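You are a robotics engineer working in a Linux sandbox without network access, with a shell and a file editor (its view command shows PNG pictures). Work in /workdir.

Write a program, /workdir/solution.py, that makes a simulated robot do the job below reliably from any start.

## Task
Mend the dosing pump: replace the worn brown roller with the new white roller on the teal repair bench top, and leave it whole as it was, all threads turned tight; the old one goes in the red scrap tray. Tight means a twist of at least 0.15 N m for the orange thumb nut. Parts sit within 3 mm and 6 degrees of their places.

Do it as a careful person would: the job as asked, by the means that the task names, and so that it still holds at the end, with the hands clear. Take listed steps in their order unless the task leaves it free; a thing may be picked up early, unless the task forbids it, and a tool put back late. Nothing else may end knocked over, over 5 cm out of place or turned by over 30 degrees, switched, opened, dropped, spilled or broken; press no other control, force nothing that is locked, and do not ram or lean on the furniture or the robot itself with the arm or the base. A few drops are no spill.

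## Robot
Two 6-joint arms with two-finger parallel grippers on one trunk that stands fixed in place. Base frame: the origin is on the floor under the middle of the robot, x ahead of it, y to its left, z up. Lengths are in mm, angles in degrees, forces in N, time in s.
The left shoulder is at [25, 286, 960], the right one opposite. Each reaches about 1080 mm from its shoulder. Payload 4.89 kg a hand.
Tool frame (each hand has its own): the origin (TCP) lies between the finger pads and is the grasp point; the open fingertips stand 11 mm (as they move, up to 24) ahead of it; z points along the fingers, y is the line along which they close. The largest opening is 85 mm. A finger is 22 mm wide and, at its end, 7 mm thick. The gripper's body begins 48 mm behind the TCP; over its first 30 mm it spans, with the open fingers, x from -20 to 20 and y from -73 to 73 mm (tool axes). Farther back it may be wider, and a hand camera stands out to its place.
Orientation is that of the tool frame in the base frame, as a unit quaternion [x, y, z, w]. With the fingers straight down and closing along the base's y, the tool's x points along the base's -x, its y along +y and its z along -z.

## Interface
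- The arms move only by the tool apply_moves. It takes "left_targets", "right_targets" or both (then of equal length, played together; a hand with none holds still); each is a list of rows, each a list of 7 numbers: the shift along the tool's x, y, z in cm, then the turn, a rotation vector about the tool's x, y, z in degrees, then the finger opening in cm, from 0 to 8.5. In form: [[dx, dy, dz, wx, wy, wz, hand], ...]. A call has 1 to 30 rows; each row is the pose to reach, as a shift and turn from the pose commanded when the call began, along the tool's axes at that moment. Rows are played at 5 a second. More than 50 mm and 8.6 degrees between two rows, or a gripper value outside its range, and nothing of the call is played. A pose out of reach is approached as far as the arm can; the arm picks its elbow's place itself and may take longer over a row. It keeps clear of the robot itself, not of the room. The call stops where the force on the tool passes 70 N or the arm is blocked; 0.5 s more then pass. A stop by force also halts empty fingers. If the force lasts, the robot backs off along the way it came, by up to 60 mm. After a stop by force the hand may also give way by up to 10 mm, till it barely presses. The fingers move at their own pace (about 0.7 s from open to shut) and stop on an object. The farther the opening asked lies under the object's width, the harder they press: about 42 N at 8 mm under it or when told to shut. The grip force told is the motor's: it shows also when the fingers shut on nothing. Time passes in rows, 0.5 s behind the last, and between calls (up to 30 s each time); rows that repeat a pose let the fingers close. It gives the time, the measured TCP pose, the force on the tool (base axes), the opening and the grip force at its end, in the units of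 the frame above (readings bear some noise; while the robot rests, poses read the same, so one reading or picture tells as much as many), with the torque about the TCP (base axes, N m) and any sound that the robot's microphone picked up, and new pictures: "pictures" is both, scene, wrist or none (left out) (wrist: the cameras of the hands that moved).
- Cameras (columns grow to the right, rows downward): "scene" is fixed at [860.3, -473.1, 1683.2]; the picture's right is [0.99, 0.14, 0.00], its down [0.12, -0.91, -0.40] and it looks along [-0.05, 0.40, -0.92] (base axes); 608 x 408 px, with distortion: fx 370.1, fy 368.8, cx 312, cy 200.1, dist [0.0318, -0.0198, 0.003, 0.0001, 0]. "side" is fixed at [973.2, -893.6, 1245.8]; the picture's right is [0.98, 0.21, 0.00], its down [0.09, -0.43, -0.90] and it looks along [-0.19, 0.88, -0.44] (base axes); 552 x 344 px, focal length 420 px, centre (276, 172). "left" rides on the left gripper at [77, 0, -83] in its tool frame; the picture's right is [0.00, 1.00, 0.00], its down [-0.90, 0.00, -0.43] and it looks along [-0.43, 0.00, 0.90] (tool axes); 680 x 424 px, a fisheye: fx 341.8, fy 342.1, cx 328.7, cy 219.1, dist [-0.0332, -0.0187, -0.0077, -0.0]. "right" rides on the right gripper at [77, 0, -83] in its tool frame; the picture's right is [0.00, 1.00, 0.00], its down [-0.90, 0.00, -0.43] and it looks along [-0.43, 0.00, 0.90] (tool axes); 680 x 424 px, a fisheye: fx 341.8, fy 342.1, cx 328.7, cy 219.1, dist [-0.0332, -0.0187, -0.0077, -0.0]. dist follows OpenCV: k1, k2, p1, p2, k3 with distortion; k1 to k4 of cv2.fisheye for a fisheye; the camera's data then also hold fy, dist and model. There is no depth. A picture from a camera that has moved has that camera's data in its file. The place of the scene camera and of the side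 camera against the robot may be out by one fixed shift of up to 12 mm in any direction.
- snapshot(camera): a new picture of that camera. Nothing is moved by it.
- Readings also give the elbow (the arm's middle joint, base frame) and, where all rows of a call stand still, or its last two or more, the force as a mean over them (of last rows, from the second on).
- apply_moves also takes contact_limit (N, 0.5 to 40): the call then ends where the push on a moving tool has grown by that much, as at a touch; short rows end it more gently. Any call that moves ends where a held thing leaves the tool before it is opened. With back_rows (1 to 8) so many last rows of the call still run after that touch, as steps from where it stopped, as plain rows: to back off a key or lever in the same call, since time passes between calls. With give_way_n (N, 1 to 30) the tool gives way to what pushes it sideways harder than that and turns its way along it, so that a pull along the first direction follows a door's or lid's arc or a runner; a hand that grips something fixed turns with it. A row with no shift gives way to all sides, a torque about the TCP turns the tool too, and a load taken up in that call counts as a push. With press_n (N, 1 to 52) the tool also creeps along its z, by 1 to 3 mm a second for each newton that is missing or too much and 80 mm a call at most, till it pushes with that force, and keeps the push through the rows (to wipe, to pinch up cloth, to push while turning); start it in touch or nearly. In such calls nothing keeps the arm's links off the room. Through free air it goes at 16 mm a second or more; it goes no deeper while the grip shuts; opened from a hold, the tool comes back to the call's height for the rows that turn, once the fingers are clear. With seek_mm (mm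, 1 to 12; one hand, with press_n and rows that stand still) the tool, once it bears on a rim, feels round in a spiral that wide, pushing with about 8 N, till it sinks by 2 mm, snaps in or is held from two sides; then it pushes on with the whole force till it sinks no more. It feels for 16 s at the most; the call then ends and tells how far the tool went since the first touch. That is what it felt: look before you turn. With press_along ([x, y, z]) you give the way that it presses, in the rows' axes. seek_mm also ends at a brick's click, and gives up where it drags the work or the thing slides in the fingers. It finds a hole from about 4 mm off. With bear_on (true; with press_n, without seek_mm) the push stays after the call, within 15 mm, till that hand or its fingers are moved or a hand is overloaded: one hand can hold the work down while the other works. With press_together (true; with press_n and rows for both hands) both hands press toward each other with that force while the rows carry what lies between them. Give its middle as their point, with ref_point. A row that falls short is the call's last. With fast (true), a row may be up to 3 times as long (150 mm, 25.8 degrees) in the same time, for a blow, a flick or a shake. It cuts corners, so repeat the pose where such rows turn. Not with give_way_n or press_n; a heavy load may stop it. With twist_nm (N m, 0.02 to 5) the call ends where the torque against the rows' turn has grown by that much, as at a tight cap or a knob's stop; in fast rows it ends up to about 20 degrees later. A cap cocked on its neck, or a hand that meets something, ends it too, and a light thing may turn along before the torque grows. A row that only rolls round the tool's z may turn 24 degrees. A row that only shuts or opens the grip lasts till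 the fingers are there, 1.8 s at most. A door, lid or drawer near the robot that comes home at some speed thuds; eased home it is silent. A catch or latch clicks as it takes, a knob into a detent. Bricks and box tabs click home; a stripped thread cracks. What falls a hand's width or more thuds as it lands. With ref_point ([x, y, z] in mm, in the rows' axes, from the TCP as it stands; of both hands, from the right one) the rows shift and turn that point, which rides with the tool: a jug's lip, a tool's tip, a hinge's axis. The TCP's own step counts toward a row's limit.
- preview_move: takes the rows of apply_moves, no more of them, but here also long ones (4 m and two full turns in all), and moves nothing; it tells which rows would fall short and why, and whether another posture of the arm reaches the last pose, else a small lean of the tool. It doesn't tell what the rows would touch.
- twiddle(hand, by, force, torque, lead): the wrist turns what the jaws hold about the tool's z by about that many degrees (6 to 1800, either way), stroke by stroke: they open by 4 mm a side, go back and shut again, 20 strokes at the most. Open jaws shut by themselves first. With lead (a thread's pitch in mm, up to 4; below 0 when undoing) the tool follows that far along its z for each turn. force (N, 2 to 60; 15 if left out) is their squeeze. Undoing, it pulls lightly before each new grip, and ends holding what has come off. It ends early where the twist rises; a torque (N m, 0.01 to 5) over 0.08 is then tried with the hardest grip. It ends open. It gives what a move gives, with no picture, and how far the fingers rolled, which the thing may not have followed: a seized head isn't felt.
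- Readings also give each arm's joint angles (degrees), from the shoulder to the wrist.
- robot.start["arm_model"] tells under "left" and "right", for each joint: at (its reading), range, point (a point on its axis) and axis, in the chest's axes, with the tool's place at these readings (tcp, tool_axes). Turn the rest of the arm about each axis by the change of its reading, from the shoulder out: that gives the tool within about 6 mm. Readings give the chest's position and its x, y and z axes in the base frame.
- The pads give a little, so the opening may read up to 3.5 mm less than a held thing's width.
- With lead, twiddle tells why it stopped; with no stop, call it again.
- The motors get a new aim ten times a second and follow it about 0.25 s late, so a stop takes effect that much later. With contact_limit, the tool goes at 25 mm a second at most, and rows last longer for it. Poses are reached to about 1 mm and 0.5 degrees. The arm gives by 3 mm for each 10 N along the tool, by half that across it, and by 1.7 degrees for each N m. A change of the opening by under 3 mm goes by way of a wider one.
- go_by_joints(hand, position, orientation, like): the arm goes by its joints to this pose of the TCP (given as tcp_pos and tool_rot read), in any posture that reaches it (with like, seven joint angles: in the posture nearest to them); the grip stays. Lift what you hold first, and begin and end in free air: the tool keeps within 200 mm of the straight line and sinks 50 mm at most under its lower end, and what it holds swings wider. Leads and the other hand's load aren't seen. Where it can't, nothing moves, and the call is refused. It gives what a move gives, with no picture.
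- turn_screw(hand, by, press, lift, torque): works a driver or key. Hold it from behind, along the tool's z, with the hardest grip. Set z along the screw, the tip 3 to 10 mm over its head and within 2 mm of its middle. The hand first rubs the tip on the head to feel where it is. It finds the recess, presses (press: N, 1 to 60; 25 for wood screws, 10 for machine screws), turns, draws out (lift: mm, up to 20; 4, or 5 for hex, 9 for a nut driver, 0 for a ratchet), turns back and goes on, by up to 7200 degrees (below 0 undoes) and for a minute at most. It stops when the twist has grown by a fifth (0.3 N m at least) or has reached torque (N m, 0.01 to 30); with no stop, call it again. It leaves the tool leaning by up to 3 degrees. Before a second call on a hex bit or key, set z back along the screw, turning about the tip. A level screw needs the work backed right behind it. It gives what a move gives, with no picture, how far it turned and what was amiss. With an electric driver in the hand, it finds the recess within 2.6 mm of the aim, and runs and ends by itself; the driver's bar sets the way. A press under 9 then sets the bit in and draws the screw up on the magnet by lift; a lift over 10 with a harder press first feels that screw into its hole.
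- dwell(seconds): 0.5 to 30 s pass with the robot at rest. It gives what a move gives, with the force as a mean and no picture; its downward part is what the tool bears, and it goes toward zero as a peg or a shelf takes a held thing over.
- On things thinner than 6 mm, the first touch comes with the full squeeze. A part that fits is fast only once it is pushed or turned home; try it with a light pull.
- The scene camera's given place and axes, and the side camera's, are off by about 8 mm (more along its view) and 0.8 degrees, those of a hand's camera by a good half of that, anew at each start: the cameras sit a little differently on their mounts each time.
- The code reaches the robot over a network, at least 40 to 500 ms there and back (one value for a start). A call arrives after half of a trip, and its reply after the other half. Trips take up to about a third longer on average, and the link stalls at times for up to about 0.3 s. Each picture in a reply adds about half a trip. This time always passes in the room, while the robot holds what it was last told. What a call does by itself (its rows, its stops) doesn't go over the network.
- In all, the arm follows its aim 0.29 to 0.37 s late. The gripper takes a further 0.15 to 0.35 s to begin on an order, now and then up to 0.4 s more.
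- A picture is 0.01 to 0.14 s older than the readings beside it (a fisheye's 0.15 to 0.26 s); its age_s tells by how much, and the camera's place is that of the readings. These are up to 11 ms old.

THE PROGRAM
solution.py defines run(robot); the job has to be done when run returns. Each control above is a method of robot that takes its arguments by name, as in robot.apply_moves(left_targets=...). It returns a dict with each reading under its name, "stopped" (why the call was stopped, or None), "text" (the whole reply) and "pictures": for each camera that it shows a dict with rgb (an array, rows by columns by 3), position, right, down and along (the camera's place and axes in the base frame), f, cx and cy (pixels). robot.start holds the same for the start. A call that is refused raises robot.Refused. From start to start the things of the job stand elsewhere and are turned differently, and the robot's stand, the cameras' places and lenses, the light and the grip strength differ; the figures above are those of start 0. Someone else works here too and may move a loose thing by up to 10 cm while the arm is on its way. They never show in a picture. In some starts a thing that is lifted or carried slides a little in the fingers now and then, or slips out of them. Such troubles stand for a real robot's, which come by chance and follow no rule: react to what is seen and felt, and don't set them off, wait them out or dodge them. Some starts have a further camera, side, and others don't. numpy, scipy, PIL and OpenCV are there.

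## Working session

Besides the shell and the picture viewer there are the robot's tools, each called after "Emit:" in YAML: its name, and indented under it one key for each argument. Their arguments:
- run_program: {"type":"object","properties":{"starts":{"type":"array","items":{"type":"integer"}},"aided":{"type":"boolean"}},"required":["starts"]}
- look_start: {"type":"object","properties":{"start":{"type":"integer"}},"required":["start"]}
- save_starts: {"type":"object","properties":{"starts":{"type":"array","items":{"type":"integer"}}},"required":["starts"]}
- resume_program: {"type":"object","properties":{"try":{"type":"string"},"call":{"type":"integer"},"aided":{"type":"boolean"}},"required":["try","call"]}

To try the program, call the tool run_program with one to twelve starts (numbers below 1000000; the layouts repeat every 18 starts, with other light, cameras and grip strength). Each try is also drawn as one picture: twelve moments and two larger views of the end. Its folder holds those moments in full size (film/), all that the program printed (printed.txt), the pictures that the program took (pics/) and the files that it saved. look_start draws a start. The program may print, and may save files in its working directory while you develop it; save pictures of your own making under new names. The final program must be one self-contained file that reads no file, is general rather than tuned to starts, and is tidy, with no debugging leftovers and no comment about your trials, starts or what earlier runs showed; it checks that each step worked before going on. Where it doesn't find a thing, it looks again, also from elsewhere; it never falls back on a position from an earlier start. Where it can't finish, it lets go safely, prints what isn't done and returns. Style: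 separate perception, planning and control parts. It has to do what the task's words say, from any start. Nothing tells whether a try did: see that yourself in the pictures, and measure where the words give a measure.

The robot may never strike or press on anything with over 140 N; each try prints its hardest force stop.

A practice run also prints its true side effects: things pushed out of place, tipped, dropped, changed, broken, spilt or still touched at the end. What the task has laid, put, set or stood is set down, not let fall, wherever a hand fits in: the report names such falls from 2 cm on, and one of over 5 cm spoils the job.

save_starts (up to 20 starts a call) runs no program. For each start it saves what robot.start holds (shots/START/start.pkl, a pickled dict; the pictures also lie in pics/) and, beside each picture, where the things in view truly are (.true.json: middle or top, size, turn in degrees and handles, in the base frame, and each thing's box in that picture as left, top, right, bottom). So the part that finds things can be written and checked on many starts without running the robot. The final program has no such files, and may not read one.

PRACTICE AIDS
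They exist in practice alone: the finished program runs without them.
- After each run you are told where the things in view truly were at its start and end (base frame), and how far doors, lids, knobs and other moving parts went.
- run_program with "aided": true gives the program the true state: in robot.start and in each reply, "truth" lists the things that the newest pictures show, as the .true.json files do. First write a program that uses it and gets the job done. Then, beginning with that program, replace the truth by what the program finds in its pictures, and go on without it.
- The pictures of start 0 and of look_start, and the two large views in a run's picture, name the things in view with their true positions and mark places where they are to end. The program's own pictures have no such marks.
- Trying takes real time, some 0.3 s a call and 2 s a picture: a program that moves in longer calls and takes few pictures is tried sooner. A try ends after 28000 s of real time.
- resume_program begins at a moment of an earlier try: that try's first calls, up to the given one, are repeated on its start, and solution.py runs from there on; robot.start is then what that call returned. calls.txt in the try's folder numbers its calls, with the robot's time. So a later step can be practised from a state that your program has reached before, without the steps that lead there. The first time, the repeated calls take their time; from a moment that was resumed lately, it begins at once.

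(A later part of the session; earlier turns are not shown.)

View /workdir/dev/m0.png

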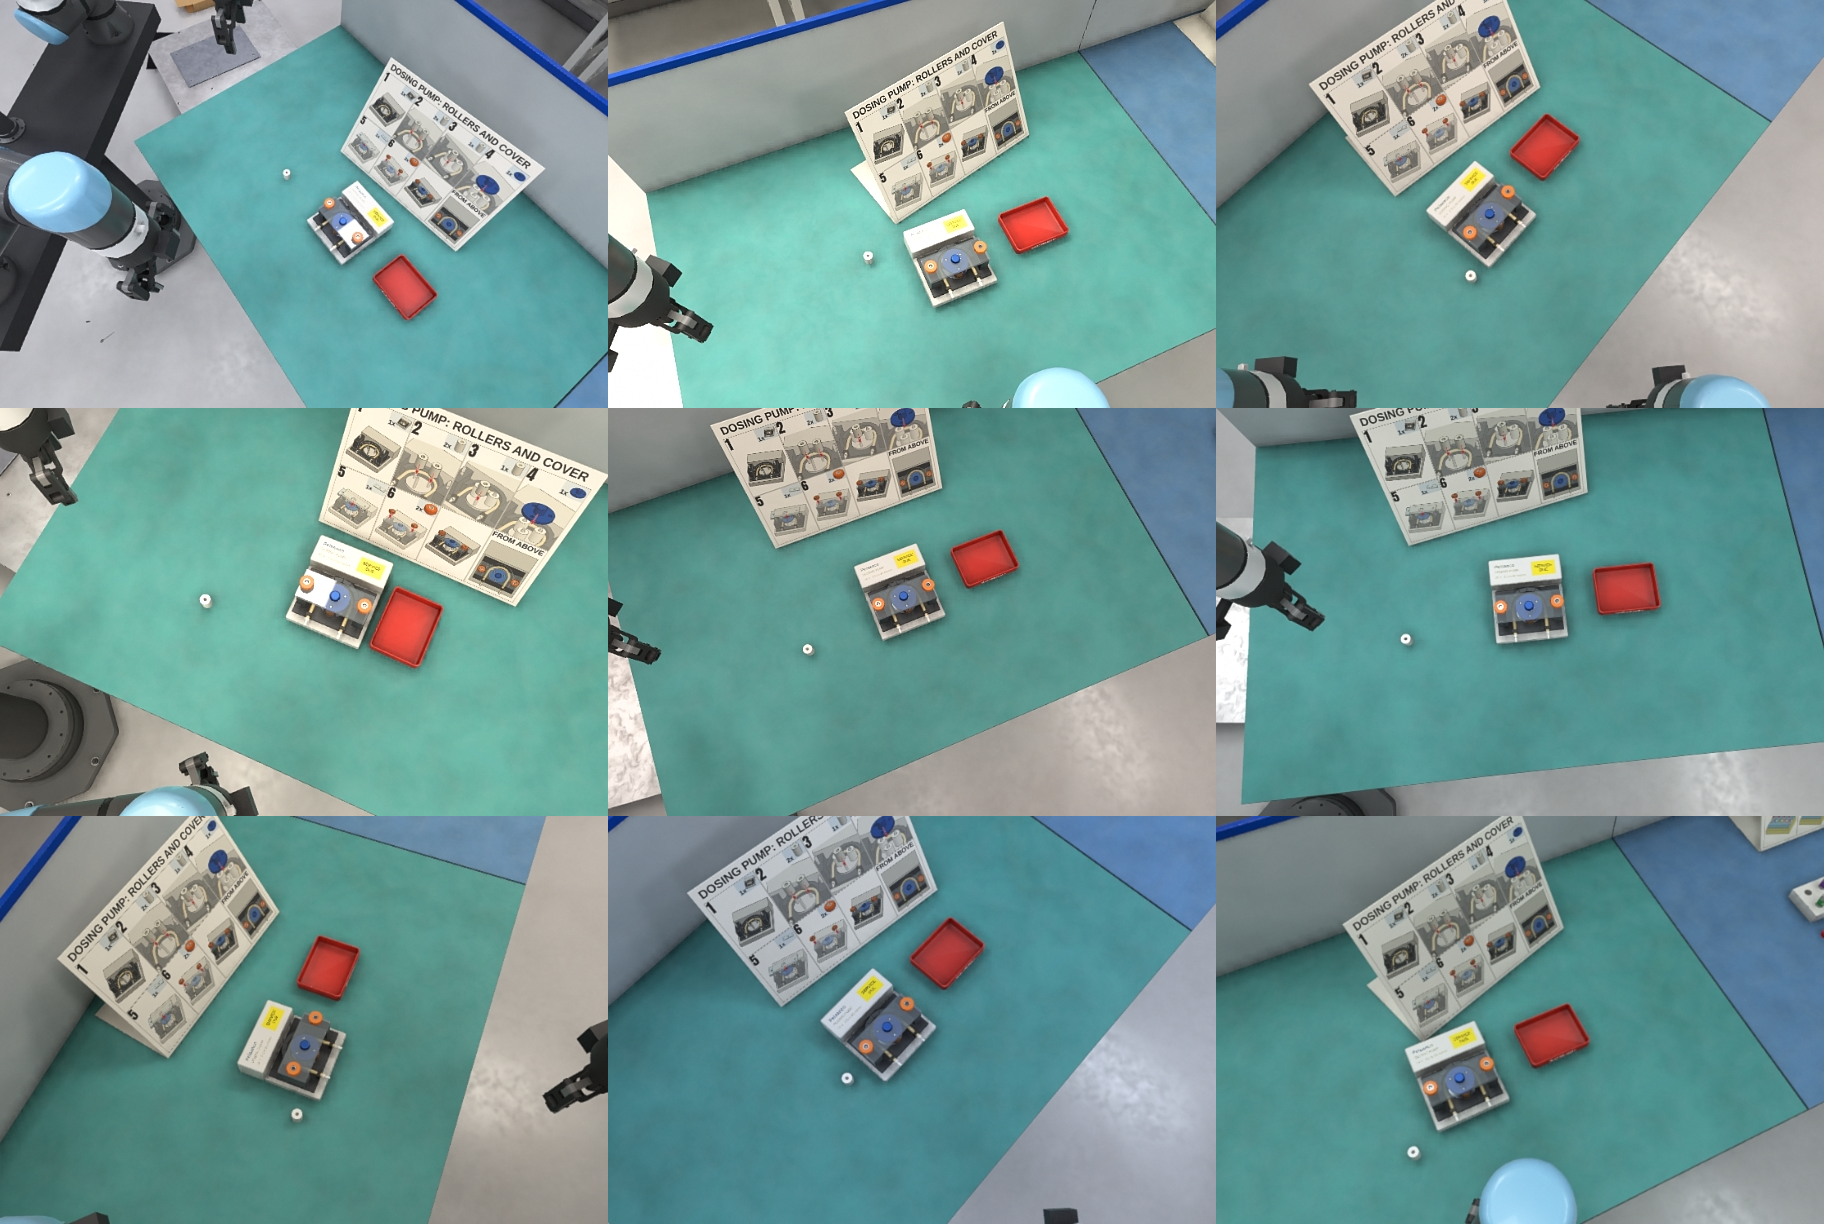

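View /workdir/dev/m1.png

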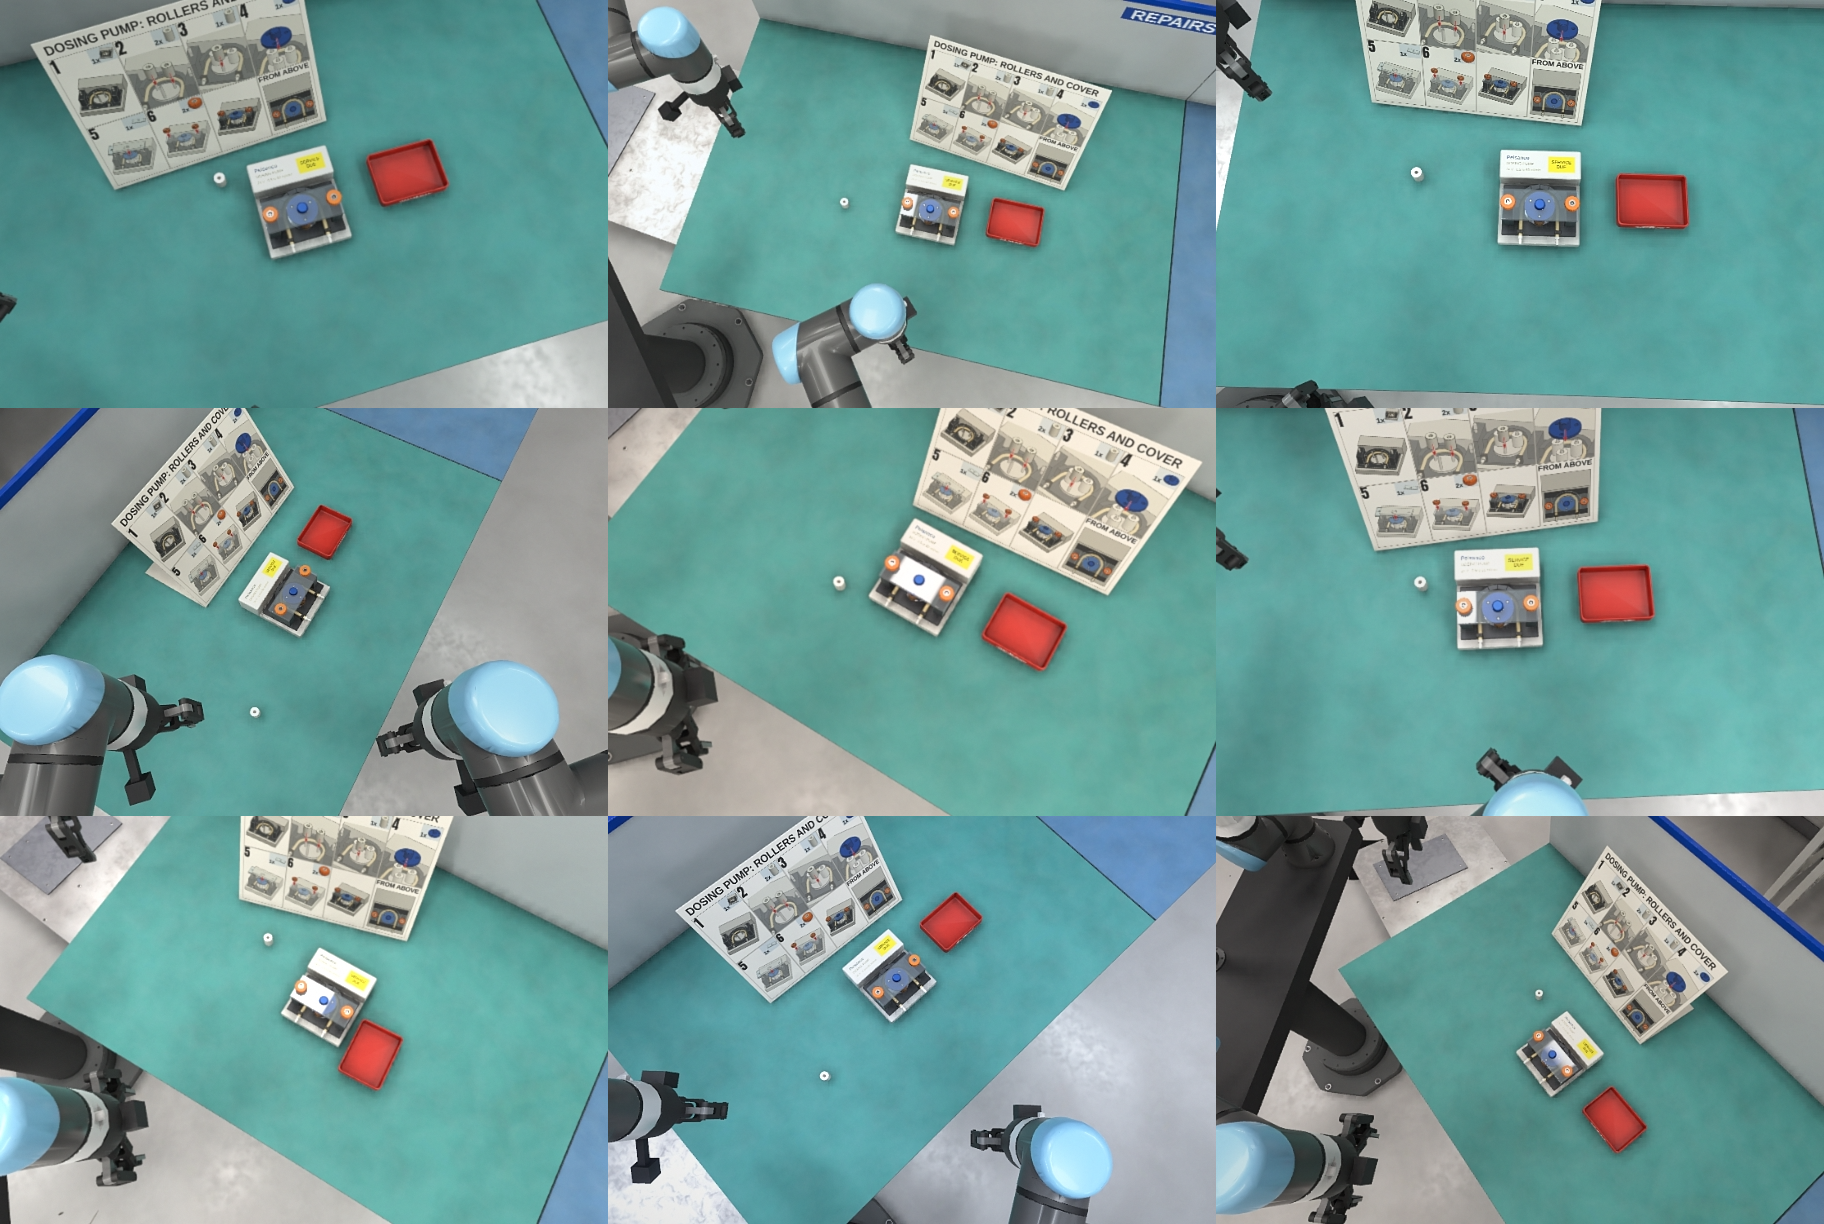

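```bash
cd /workdir; cat > dev/lib0.py <<'E'
import numpy as np, cv2, pickle, time
from scipy.spatial.transform import Rotation as Rot

def down(yaw, lean=0.0):
    """Tool axes: fingers down, camera looking toward the heading yaw; lean tips the fingers toward that heading."""
    base = np.array([[-1., 0, 0], [0, 1, 0], [0, 0, -1]])
    return Rot.from_euler('z', yaw, degrees=True).as_matrix() @ Rot.from_euler('y', -lean, degrees=True).as_matrix() @ base

class Arm:
    def __init__(s, robot, side):
        s.robot, s.side = robot, side
        s.take(robot.start)
        s.p, s.R = s.mp.copy(), s.mR.copy()
        s.grip = s.width
    def take(s, r):
        s.r = r
        s.mp = np.array(r[s.side + '_tcp_pos'], float)
        s.mR = Rot.from_quat(r[s.side + '_tool_rot']).as_matrix()
        s.width = r[s.side + '_width']
        s.F = np.array(r[s.side + '_contact_force'])
        s.T = np.array(r[s.side + '_torque'])
    def sync(s):
        s.p, s.R = s.mp.copy(), s.mR.copy()
    def rows(s, poses):
        return [[*(s.R.T @ (p - s.p) / 10), *Rot.from_matrix(s.R.T @ R).as_rotvec(degrees=True), min(85, max(0, g)) / 10] for p, R, g in poses]
    def path(s, p, R, g, step=40, turn=8, p0=None, R0=None):
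        p0 = s.p if p0 is None else p0
        R0 = s.R if R0 is None else R0
        rv = Rot.from_matrix(R0.T @ R).as_rotvec()
        n = max(1, int(np.ceil(max(np.linalg.norm(p - p0) / step, np.degrees(np.linalg.norm(rv)) / turn))))
        return [(p0 + (p - p0) * k / n, R0 @ Rot.from_rotvec(rv * k / n).as_matrix(), g) for k in range(1, n + 1)]
    def play(s, poses, **kw):
        for i in range(0, len(poses), 30):
            part = poses[i:i + 30]
            r = s.robot.apply_moves(**{s.side + '_targets': [[float(v) for v in row] for row in s.rows(part)]}, **kw)
            s.take(r)
            s.p, s.R, s.grip = np.array(part[-1][0]), part[-1][1], part[-1][2]
            if r['stopped']:
                s.sync()
                break
        return r
    def go(s, p=None, R=None, g=None, step=40, hold=0, **kw):
        p = s.p if p is None else np.array(p, float)
        R = s.R if R is None else R
        g = s.grip if g is None else g
        ps = s.path(p, R, g, step)
        return s.play(ps + [ps[-1]] * hold, **kw)
    def show(s, tag=''):
        e = Rot.from_matrix(s.R.T @ s.mR).as_rotvec(degrees=True)
        print(tag, 't', s.r['t'], 'pos', s.mp, 'err', np.round(s.mp - s.p, 1), np.round(e, 2), 'w', s.width, 'gf', s.r[s.side + '_grasp_force'], 'F', s.F, 'T', s.T, 'stop', s.r['stopped'], 'J', s.r[s.side + '_joint angles'])
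E
cat dev/lib0.py > solution.py; cat >> solution.py <<'E'

def run(robot):
    a = Arm(robot, 'right')
    c = np.array([886., -151, 809])
    back = np.array([.7071, .7071, 0])
    r = a.go([c[0]-40, c[1]-40, 1050], down(45), hold=1); a.show()
    print(r['text'])
    r = robot.snapshot(camera='right'); print(r['text']); print(r.keys())
    # leaflet
    a.go(c - 30*back + [0,0,150], down(45, 35), hold=1); a.show()
    robot.snapshot(camera='right')
    a.go(c + 30*back + [0,0,130], down(45, 45), hold=1); a.show()
    robot.snapshot(camera='right')
    a.go(c + [0,0,130], down(45), hold=1); a.show()
    robot.snapshot(camera='right')
    a.go(c + [0,0,60], down(45), hold=1); a.show()
    robot.snapshot(camera='right')
    a.go(c + 40*back + [0,0,60], down(45), hold=1); a.show()
    robot.snapshot(camera='right')
    a.go(c + 40*back + [0,0,60], down(45,-25), hold=1); a.show()
    robot.snapshot(camera='right')
    a.go(c - 40*back + [0,0,50], down(45,30), hold=1); a.show()
    robot.snapshot(camera='right')
    a.go(c + [0,0,100], down(45), hold=1); a.show()
    for y in (90, 135, 0, -45):
        a.go(c + [0,0,70], down(y), hold=1); a.show()
        robot.snapshot(camera='right')
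    a.go(c + [0,0,150], down(0), hold=1); a.show()
    print(robot.preview_move(right_targets=[[float(v) for v in r] for r in a.rows([(np.array([1056,-278,800.]), down(0), 85)])])['text'])
    print(robot.preview_move(right_targets=[[float(v) for v in r] for r in a.rows([(np.array([1056,-278,760.]), down(0), 85)])])['text'])
    print(robot.preview_move(right_targets=[[float(v) for v in r] for r in a.rows([(np.array([1056,-278,900.]), down(0), 85)])])['text'])
    print(robot.preview_move(right_targets=[[float(v) for v in r] for r in a.rows([(np.array([840,60,760.]), down(45), 85)])])['text'])
E
```

```text
(no output)
```

Emit:
run_program:
  starts: [0]
  aided: true

```text
start 0: the program ran to its end; ended at 31 s after 30 calls; force stops 0; side effects: none; picture: runs/002_start0/film.png
truly, at the start (base frame, mm): white roller middle [714.0, -9.0, 753.0], turned -55.0 degrees; white roller middle [904.0, -156.0, 786.0], turned -45.0 degrees; blue rotor disc middle [886.0, -151.0, 809.0], turned -45.0 degrees; clear pump cover middle [886.0, -151.0, 810.0], turned -45.0 degrees; orange thumb nut middle [846.0, -111.0, 822.0], turned -45.0 degrees; orange thumb nut middle [926.0, -190.0, 822.0], turned -45.0 degrees; worn brown roller middle [873.0, -164.0, 786.0], turned -45.0 degrees; scrap top [1056.0, -278.0, 744.0], turned -45.0 degrees
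truly, at the end (base frame, mm): white roller middle [714.0, -9.0, 753.0], turned -55.0 degrees; white roller middle [904.0, -156.0, 786.0], turned -45.0 degrees; blue rotor disc middle [886.0, -151.0, 809.0], turned -45.0 degrees; clear pump cover middle [886.0, -151.0, 810.0], turned -45.0 degrees; orange thumb nut middle [846.0, -111.0, 822.0], turned -45.0 degrees; orange thumb nut middle [926.0, -190.0, 822.0], turned -45.0 degrees; worn brown roller middle [873.0, -164.0, 786.0], turned -45.0 degrees; scrap top [1056.0, -278.0, 744.0], turned -45.0 degrees; dosing pump middle [903.0, -134.0, 783.0], turned -45.0 degrees; red scrap tray middle [1056.0, -278.0, 753.0], turned -45.0 degrees; leaflet middle [1080.0, 38.0, 873.0], turned -38.0 degrees
11.4 pos [ 887.4 -150.7  868.2] err [ 1.4  0.3 -0.8] [ 0.   -0.   -0.03] w 85.1 gf 0.0 F [ 0.2 -0.4 -1. ] T [-0.02 -0.01  0.  ] stop None J [9.2, 61.0, 0.0, 37.2, 98.2, 90.1, -35.9]
 t 12.6 pos [ 914.9 -122.8  868.9] err [ 0.6 -0.1 -0.1] [ 0.11  0.04 -0.03] w 85.1 gf 0.0 F [-0.1 -0.3  1. ] T [-0.01 -0.02  0.01] stop None J [10.7, 71.8, 0.0, 15.6, 87.3, 90.1, -34.4]
 t 13.6 pos [ 914.6 -122.5  869.8] err [0.3 0.2 0.8] [ 3.100e-01 -2.302e+01 -1.000e-02] w 85.1 gf 0.0 F [0.2 0.1 0.2] T [ 0.03 -0.03 -0.02] stop None J [11.1, 78.1, 0.0, 2.1, 78.7, 91.4, -34.0]
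 t 16.1 pos [ 864.  -172.7  828.7] err [  6.3   6.6 -30.3] [  0.05 -22.68  -0.17] w 85.1 gf 0.6 F [-0.1 -0.4  1.1] T [ 0.01  0.01 -0.01] stop None J [-2.0, 53.6, 0.0, 87.3, 182.7, 54.4, -33.2]
 t 17.9 pos [ 876.5 -159.6  890.2] err [ -9.5  -8.6 -18.8] [  0.07 -23.07  -0.12] w 85.1 gf 0.0 F [ 0.2 -0.3  0.3] T [0.   0.   0.01] stop None J [4.5, 47.2, 0.0, 67.9, 133.1, 75.3, -38.2]
 t 20.1 pos [ 884.6 -152.2  862.4] err [ -1.4  -1.2 -16.6] [ 16.31 -16.31   0.16] w 85.1 gf 0.2 F [0.2 0.2 0. ] T [ 0.    0.01 -0.01] stop None J [5.0, 50.4, 0.0, 66.5, 135.0, 75.4, -82.5]
 t 22.3 pos [ 884.5 -152.4  862. ] err [ -1.5  -1.4 -17. ] [22.58  0.26 -0.03] w 85.1 gf 0.0 F [-0.7  0.  -0.5] T [-0.01  0.01  0.  ] stop None J [5.1, 50.4, 0.0, 66.2, 134.5, 75.8, -127.7]
 t 26.7 pos [ 885.1 -152.4  862.4] err [ -0.9  -1.4 -16.6] [-15.92 -16.38   0.  ] w 85.1 gf 0.0 F [-0.2 -0.3  0.2] T [0.03 0.   0.  ] stop None J [5.1, 50.4, 0.0, 66.3, 134.8, 75.8, 7.4]
 t 28.8 pos [ 884.9 -152.3  862.3] err [ -1.1  -1.3 -16.7] [-23.01  -0.08  -0.14] w 85.1 gf 0.1 F [0.2 0.1 0.5] T [-0.01  0.02  0.03] stop None J [5.0, 50.4, 0.0, 66.4, 134.8, 75.5, 52.2]
 t 31.0 pos [ 862.5 -173.5  936.6] err [-23.5 -22.5 -22.4] [-16.15 -16.27   0.  ] w 85.1 gf 0.1 F [-0.3 -0.5  0.3] T [-0.04  0.01 -0.01] stop None J [3.6, 42.3, 0.0, 69.5, 129.6, 75.2, 6.0]
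right hand would fall short: row 1 (row 1: joint 3 at its end (1 is at the shoulder); short by 40.0 mm and 0.0 degrees; no clear posture reaches the last pose from here)
right hand would fall short: row 1 (row 1: joint 3 at its end (1 is at the shoulder); short by 57.0 mm and 0.0 degrees; no clear posture reaches the last pose from here)
right hand would fall short: row 1 (row 1: joint 3 at its end (1 is at the shoulder); short by 11.0 mm and 0.0 degrees; no clear posture reaches the last pose from here; it does with the tool turned by [1.0, -29.0, -8.0] degrees about the base axes)
every row is in reach
```

```bash
cd /workdir; ls runs/002_start0 runs/002_start0/*/; head -c 4500 runs/002_start0/printed.txt; cat runs/002_start0/calls.txt | head -30
```

```text
runs/002_start0:
calls.txt
film
film.png
pics
printed.txt
solution.py

runs/002_start0/film/:
00_0s.png
01_0s.png
02_6s.png
03_6s.png
04_11s.png
05_11s.png
06_18s.png
07_18s.png
08_27s.png
09_27s.png
10_31s.png
11_31s.png

runs/002_start0/pics/:
000_left.json
000_left.png
000_right.json
000_right.png
000_scene.json
000_scene.png
000_side.json
000_side.png
002_right.json
002_right.png
005_right.json
005_right.png
007_right.json
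007_right.png
009_right.json
009_right.png
012_right.json
012_right.png
014_right.json
014_right.png
016_right.json
016_right.png
018_right.json
018_right.png
022_right.json
022_right.png
024_right.json
024_right.png
027_right.json
027_right.png
029_right.json
029_right.png
 t 3.4 pos [ 846.6 -191.6 1049.9] err [ 0.6 -0.6 -0.1] [ 0.    0.   -0.03] w 85.1 gf 0.0 F [ 0.3  0.2 -0.2] T [-0.01 -0.01  0.  ] stop None J [6.8, 48.8, 0.0, 33.6, 82.3, 90.0, -38.2]
t: 3.4
left_tcp_pos: [603.5, 139.5, 1100.8]
left_tool_rot: [0.001, 1.0, 0.0, 0.001]
left_contact_force: [0.0, 0.4, -0.5]
left_torque: [-0.02, -0.03, -0.02]
left_width: 85.3
left_grasp_force: 0.0
left_joint angles: [14.7, 14.4, 0.0, 79.9, 94.3, 90.0, 14.6]
left_elbow: [161.2, 387.5, 1371.0]
right_tcp_pos: [846.6, -191.6, 1049.9]
right_tool_rot: [-0.383, 0.924, 0.0, 0.0]
right_contact_force: [0.3, 0.2, -0.2]
right_torque: [-0.01, -0.01, 0.0]
right_width: 85.1
right_grasp_force: 0.0
right_joint angles: [6.8, 48.8, 0.0, 33.6, 82.3, 90.0, -38.2]
right_elbow: [375.9, -373.5, 1238.7]
right joints allow a turn about the tool's z of: [210.0, -130.0]
chest position: [0.0, 0.2, 960.0]
chest axes: [[1.0, 0.0, 0.0], [0.0, 1.0, 0.0], [0.0, 0.0, 1.0]]
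taken
dict_keys(['stopped', 'text', 'taken', 'truth', 'pictures'])
 t 6.3 pos [ 865.5 -172.6  959.6] err [ 0.7 -0.4  0.6] [ 0.23  0.1  -0.03] w 85.1 gf 0.1 F [-0.6 -0.1 -0.6] T [-0.02  0.    0.  ] stop None J [1.3, 39.5, 0.0, 77.1, 143.5, 66.9, -38.0]
 t 7.7 pos [ 907.3 -129.3  939.3] err [0.1 0.5 0.3] [-0.05  0.12  0.22] w 85.1 gf 0.0 F [ 0.2  0.4 -0.4] T [-0.01 -0.01 -0.01] stop None J [2.8, 47.6, 0.0, 72.2, 156.2, 61.7, -32.5]
 t 10.0 pos [ 886.2 -150.9  938.7] err [ 0.2  0.1 -0.3] [ 0.15 -0.06 -0.13] w 85.1 gf 0.0 F [-0.6  0.1 -0.3] T [-0.02  0.03  0.  ] stop None J [9.2, 59.4, 0.0, 30.1, 89.7, 90.1, -35.9]
 t 11.4 pos [ 887.4 -150.7  868.2] err [ 1.4  0.3 -0.8] [ 0.   -0.   -0.03] w 85.1 gf 0.0 F [ 0.2 -0.4 -1. ] T [-0.02 -0.01  0.  ] stop None J [9.2, 61.0, 0.0, 37.2, 98.2, 90.1, -35.9]
 t 12.6 pos [ 914.9 -122.8  868.9] err [ 0.6 -0.1 -0.1] [ 0.11  0.04 -0.03] w 85.1 gf 0.0 F [-0.1 -0.3  1. ] T [-0.01 -0.02  0.01] stop None J [10.7, 71.8, 0.0, 15.6, 87.3, 90.1, -34.4]
 t 13.6 pos [ 914.6 -122.5  869.8] err [0.3 0.2 0.8] [ 3.100e-01 -2.302e+01 -1.000e-02] w 85.1 gf 0.0 F [0.2 0.1 0.2] T [ 0.03 -0.03 -0.02] stop None J [11.1, 78.1, 0.0, 2.1, 78.7, 91.4, -34.0]
 t 16.1 pos [ 864.  -172.7  828.7] err [  6.3   6.6 -30.3] [  0.05 -22.68  -0.17] w 85.1 gf 0.6 F [-0.1 -0.4  1.1] T [ 0.01  0.01 -0.01] stop None J [-2.0, 53.6, 0.0, 87.3, 182.7, 54.4, -33.2]
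 t 17.9 pos [ 876.5 -159.6  890.2] err [ -9.5  -8.6 -18.8] [  0.07 -23.07  -0.12] w 85.1 gf 0.0 F [ 0.2 -0.3  0.3] T [0.   0.   0.01] stop None J [4.5, 47.2, 0.0, 67.9, 133.1, 75.3, -38.2]
 t 20.1 pos [ 884.6 -152.2  862.4] err [ -1.4  -1.2 -16.6] [ 16.31 -16.31   0.16] w 85.1 gf 0.2 F [0.2 0.2 0. ] T [ 0.    0.01 -0.01] stop None J [5.0, 50.4, 0.0, 66.5, 135.0, 75.4, -82.5]
 t 22.3 pos [ 884.5 -152.4  862. ] err [ -1.5  -1.4 -17. ] [22.58  0.26 -0.03] w 85.1 gf 0.0 F [-0.7  0.  -0.5] T [-0.01  0.01  0.  ] stop None J [5.1, 50.4, 0.0, 66.2, 134.5, 75.8, -127.7]
 t 26.7 pos [ 885.1 -152.4  862.4] err [ -0.9  -1.4 -16.6] [-15.92 -16.38   0.  ] w 85.1 gf 0.0 F [-0.2 -0.3  0.2] T [0.03 0.   0.  ] stop None J [5.1, 50.4, 0.0, 66.3, 134.8, 75.8, 7.4]
 t 28.8 pos [ 884.9 -152.3  862.3] err [ -1.1  -1.3 -16.7] [-23.01  -0.08  -0.14] w 85.1 gf 0.1 F [0.2 0.1 0.5] T [-0.01  0.02  0.03] stop None J [5.0, 50.4, 0.0, 66.4, 134.8, 75.5, 52.2]
 t 31.0 pos [ 862.5 -173.5  936.6] err [-23.5 -22.5 -22.4] [-16.15 -16.27   0.  ] w 85.1 gf 0.1 F [-0.3 -0.5  0.3] T [-0.04  0.01 -0.01] stop None J [3.6, 42.3, 0.0, 69.5, 129.6, 75.2, 6.0]
right hand would fall short: row 1 (row 1: joint 3 at its end (1 is at the shoulder); short by 40.0 mm and 0.0 degrees; no clear posture reaches the last pose from here)
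right hand would fall short: row 1 (row 1: joint 3 at its end (1 is at the shoulder); short by 57.0 mm and 0.0 degrees; no clear posture reaches the last pose from here)
right hand would fall short: row 1 (row 1: joint 3 at its end (1 is at the shoulder); short by 11.0 mm and 0.0 degrees; no clear posture reaches the last pose from here; it does with the tool turned by [1.0, -29.0, -8.0] degrees about the base axes)
every row is in reach
1 3.4 s apply_moves
2 3.5 s snapshot
3 6.3 s apply_moves
4 6.3 s snapshot
5 7.7 s apply_moves
6 7.8 s snapshot
7 10.0 s apply_moves
8 10.0 s snapshot
9 11.4 s apply_moves
10 11.4 s snapshot
11 12.6 s apply_moves
12 12.6 s snapshot
13 13.6 s apply_moves
14 13.7 s snapshot
15 16.1 s apply_moves
16 16.2 s snapshot
17 17.9 s apply_moves
18 20.1 s apply_moves
19 20.2 s snapshot
20 22.3 s apply_moves
21 22.3 s snapshot
22 26.7 s apply_moves
23 26.7 s snapshot
24 28.8 s apply_moves
25 28.9 s snapshot
26 31.0 s apply_moves
27 31.1 s preview_move
28 31.1 s preview_move
29 31.2 s preview_move
30 31.2 s preview_move
```

View /workdir/runs/002_start0/film.png

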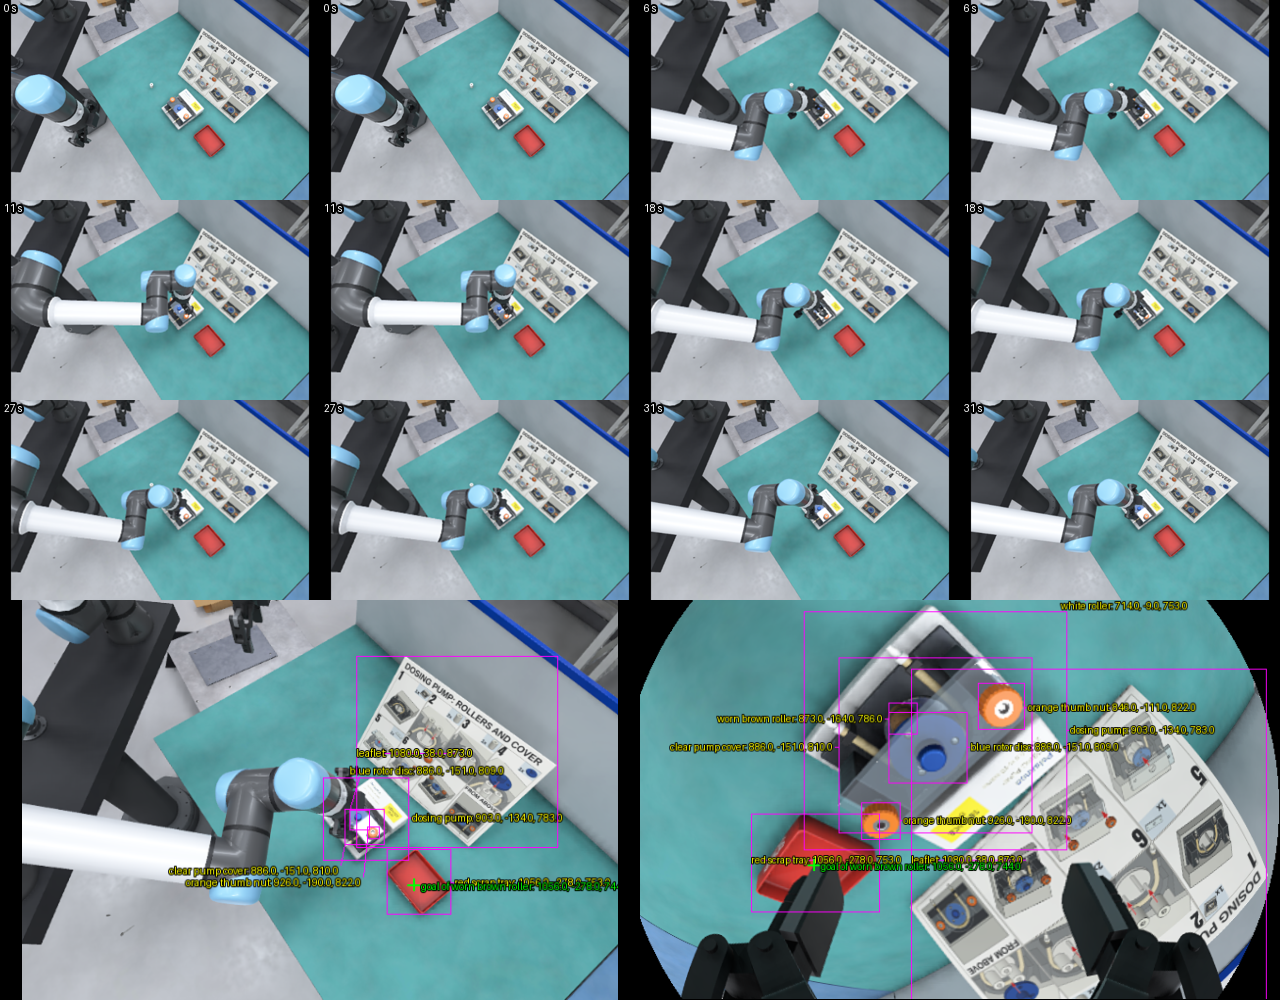

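```bash
cd /workdir; cat > dev/mont.py <<'E'
import sys, cv2, numpy as np
# usage: mont.py out cols scale files...   (hand pictures are turned upright)
out, cols, sc = sys.argv[1], int(sys.argv[2]), float(sys.argv[3])
ims=[]
for f in sys.argv[4:]:
    im=cv2.imread(f)
    if 'right' in f or 'left' in f: im=im[::-1,::-1]
    im=cv2.resize(im,None,fx=sc,fy=sc,interpolation=cv2.INTER_CUBIC)
    cv2.putText(im,f.split('/')[-1],(5,15),0,0.5,(0,255,255),1)
    ims.append(im)
h=max(i.shape[0] for i in ims); w=max(i.shape[1] for i in ims)
ims=[cv2.copyMakeBorder(i,0,h-i.shape[0],0,w-i.shape[1],0) for i in ims]
while len(ims)%cols: ims.append(ims[0]*0)
cv2.imwrite(out,np.vstack([np.hstack(ims[i:i+cols]) for i in range(0,len(ims),cols)]))
E
P=runs/002_start0/pics; python3 dev/mont.py dev/m0.png 1 2.2 $P/005_right.png $P/007_right.png;  python3 dev/mont.py dev/m1.png 2 1.4 $P/009_right.png $P/012_right.png $P/014_right.png $P/018_right.png $P/022_right.png $P/024_right.png
```

```text
(no output)
```

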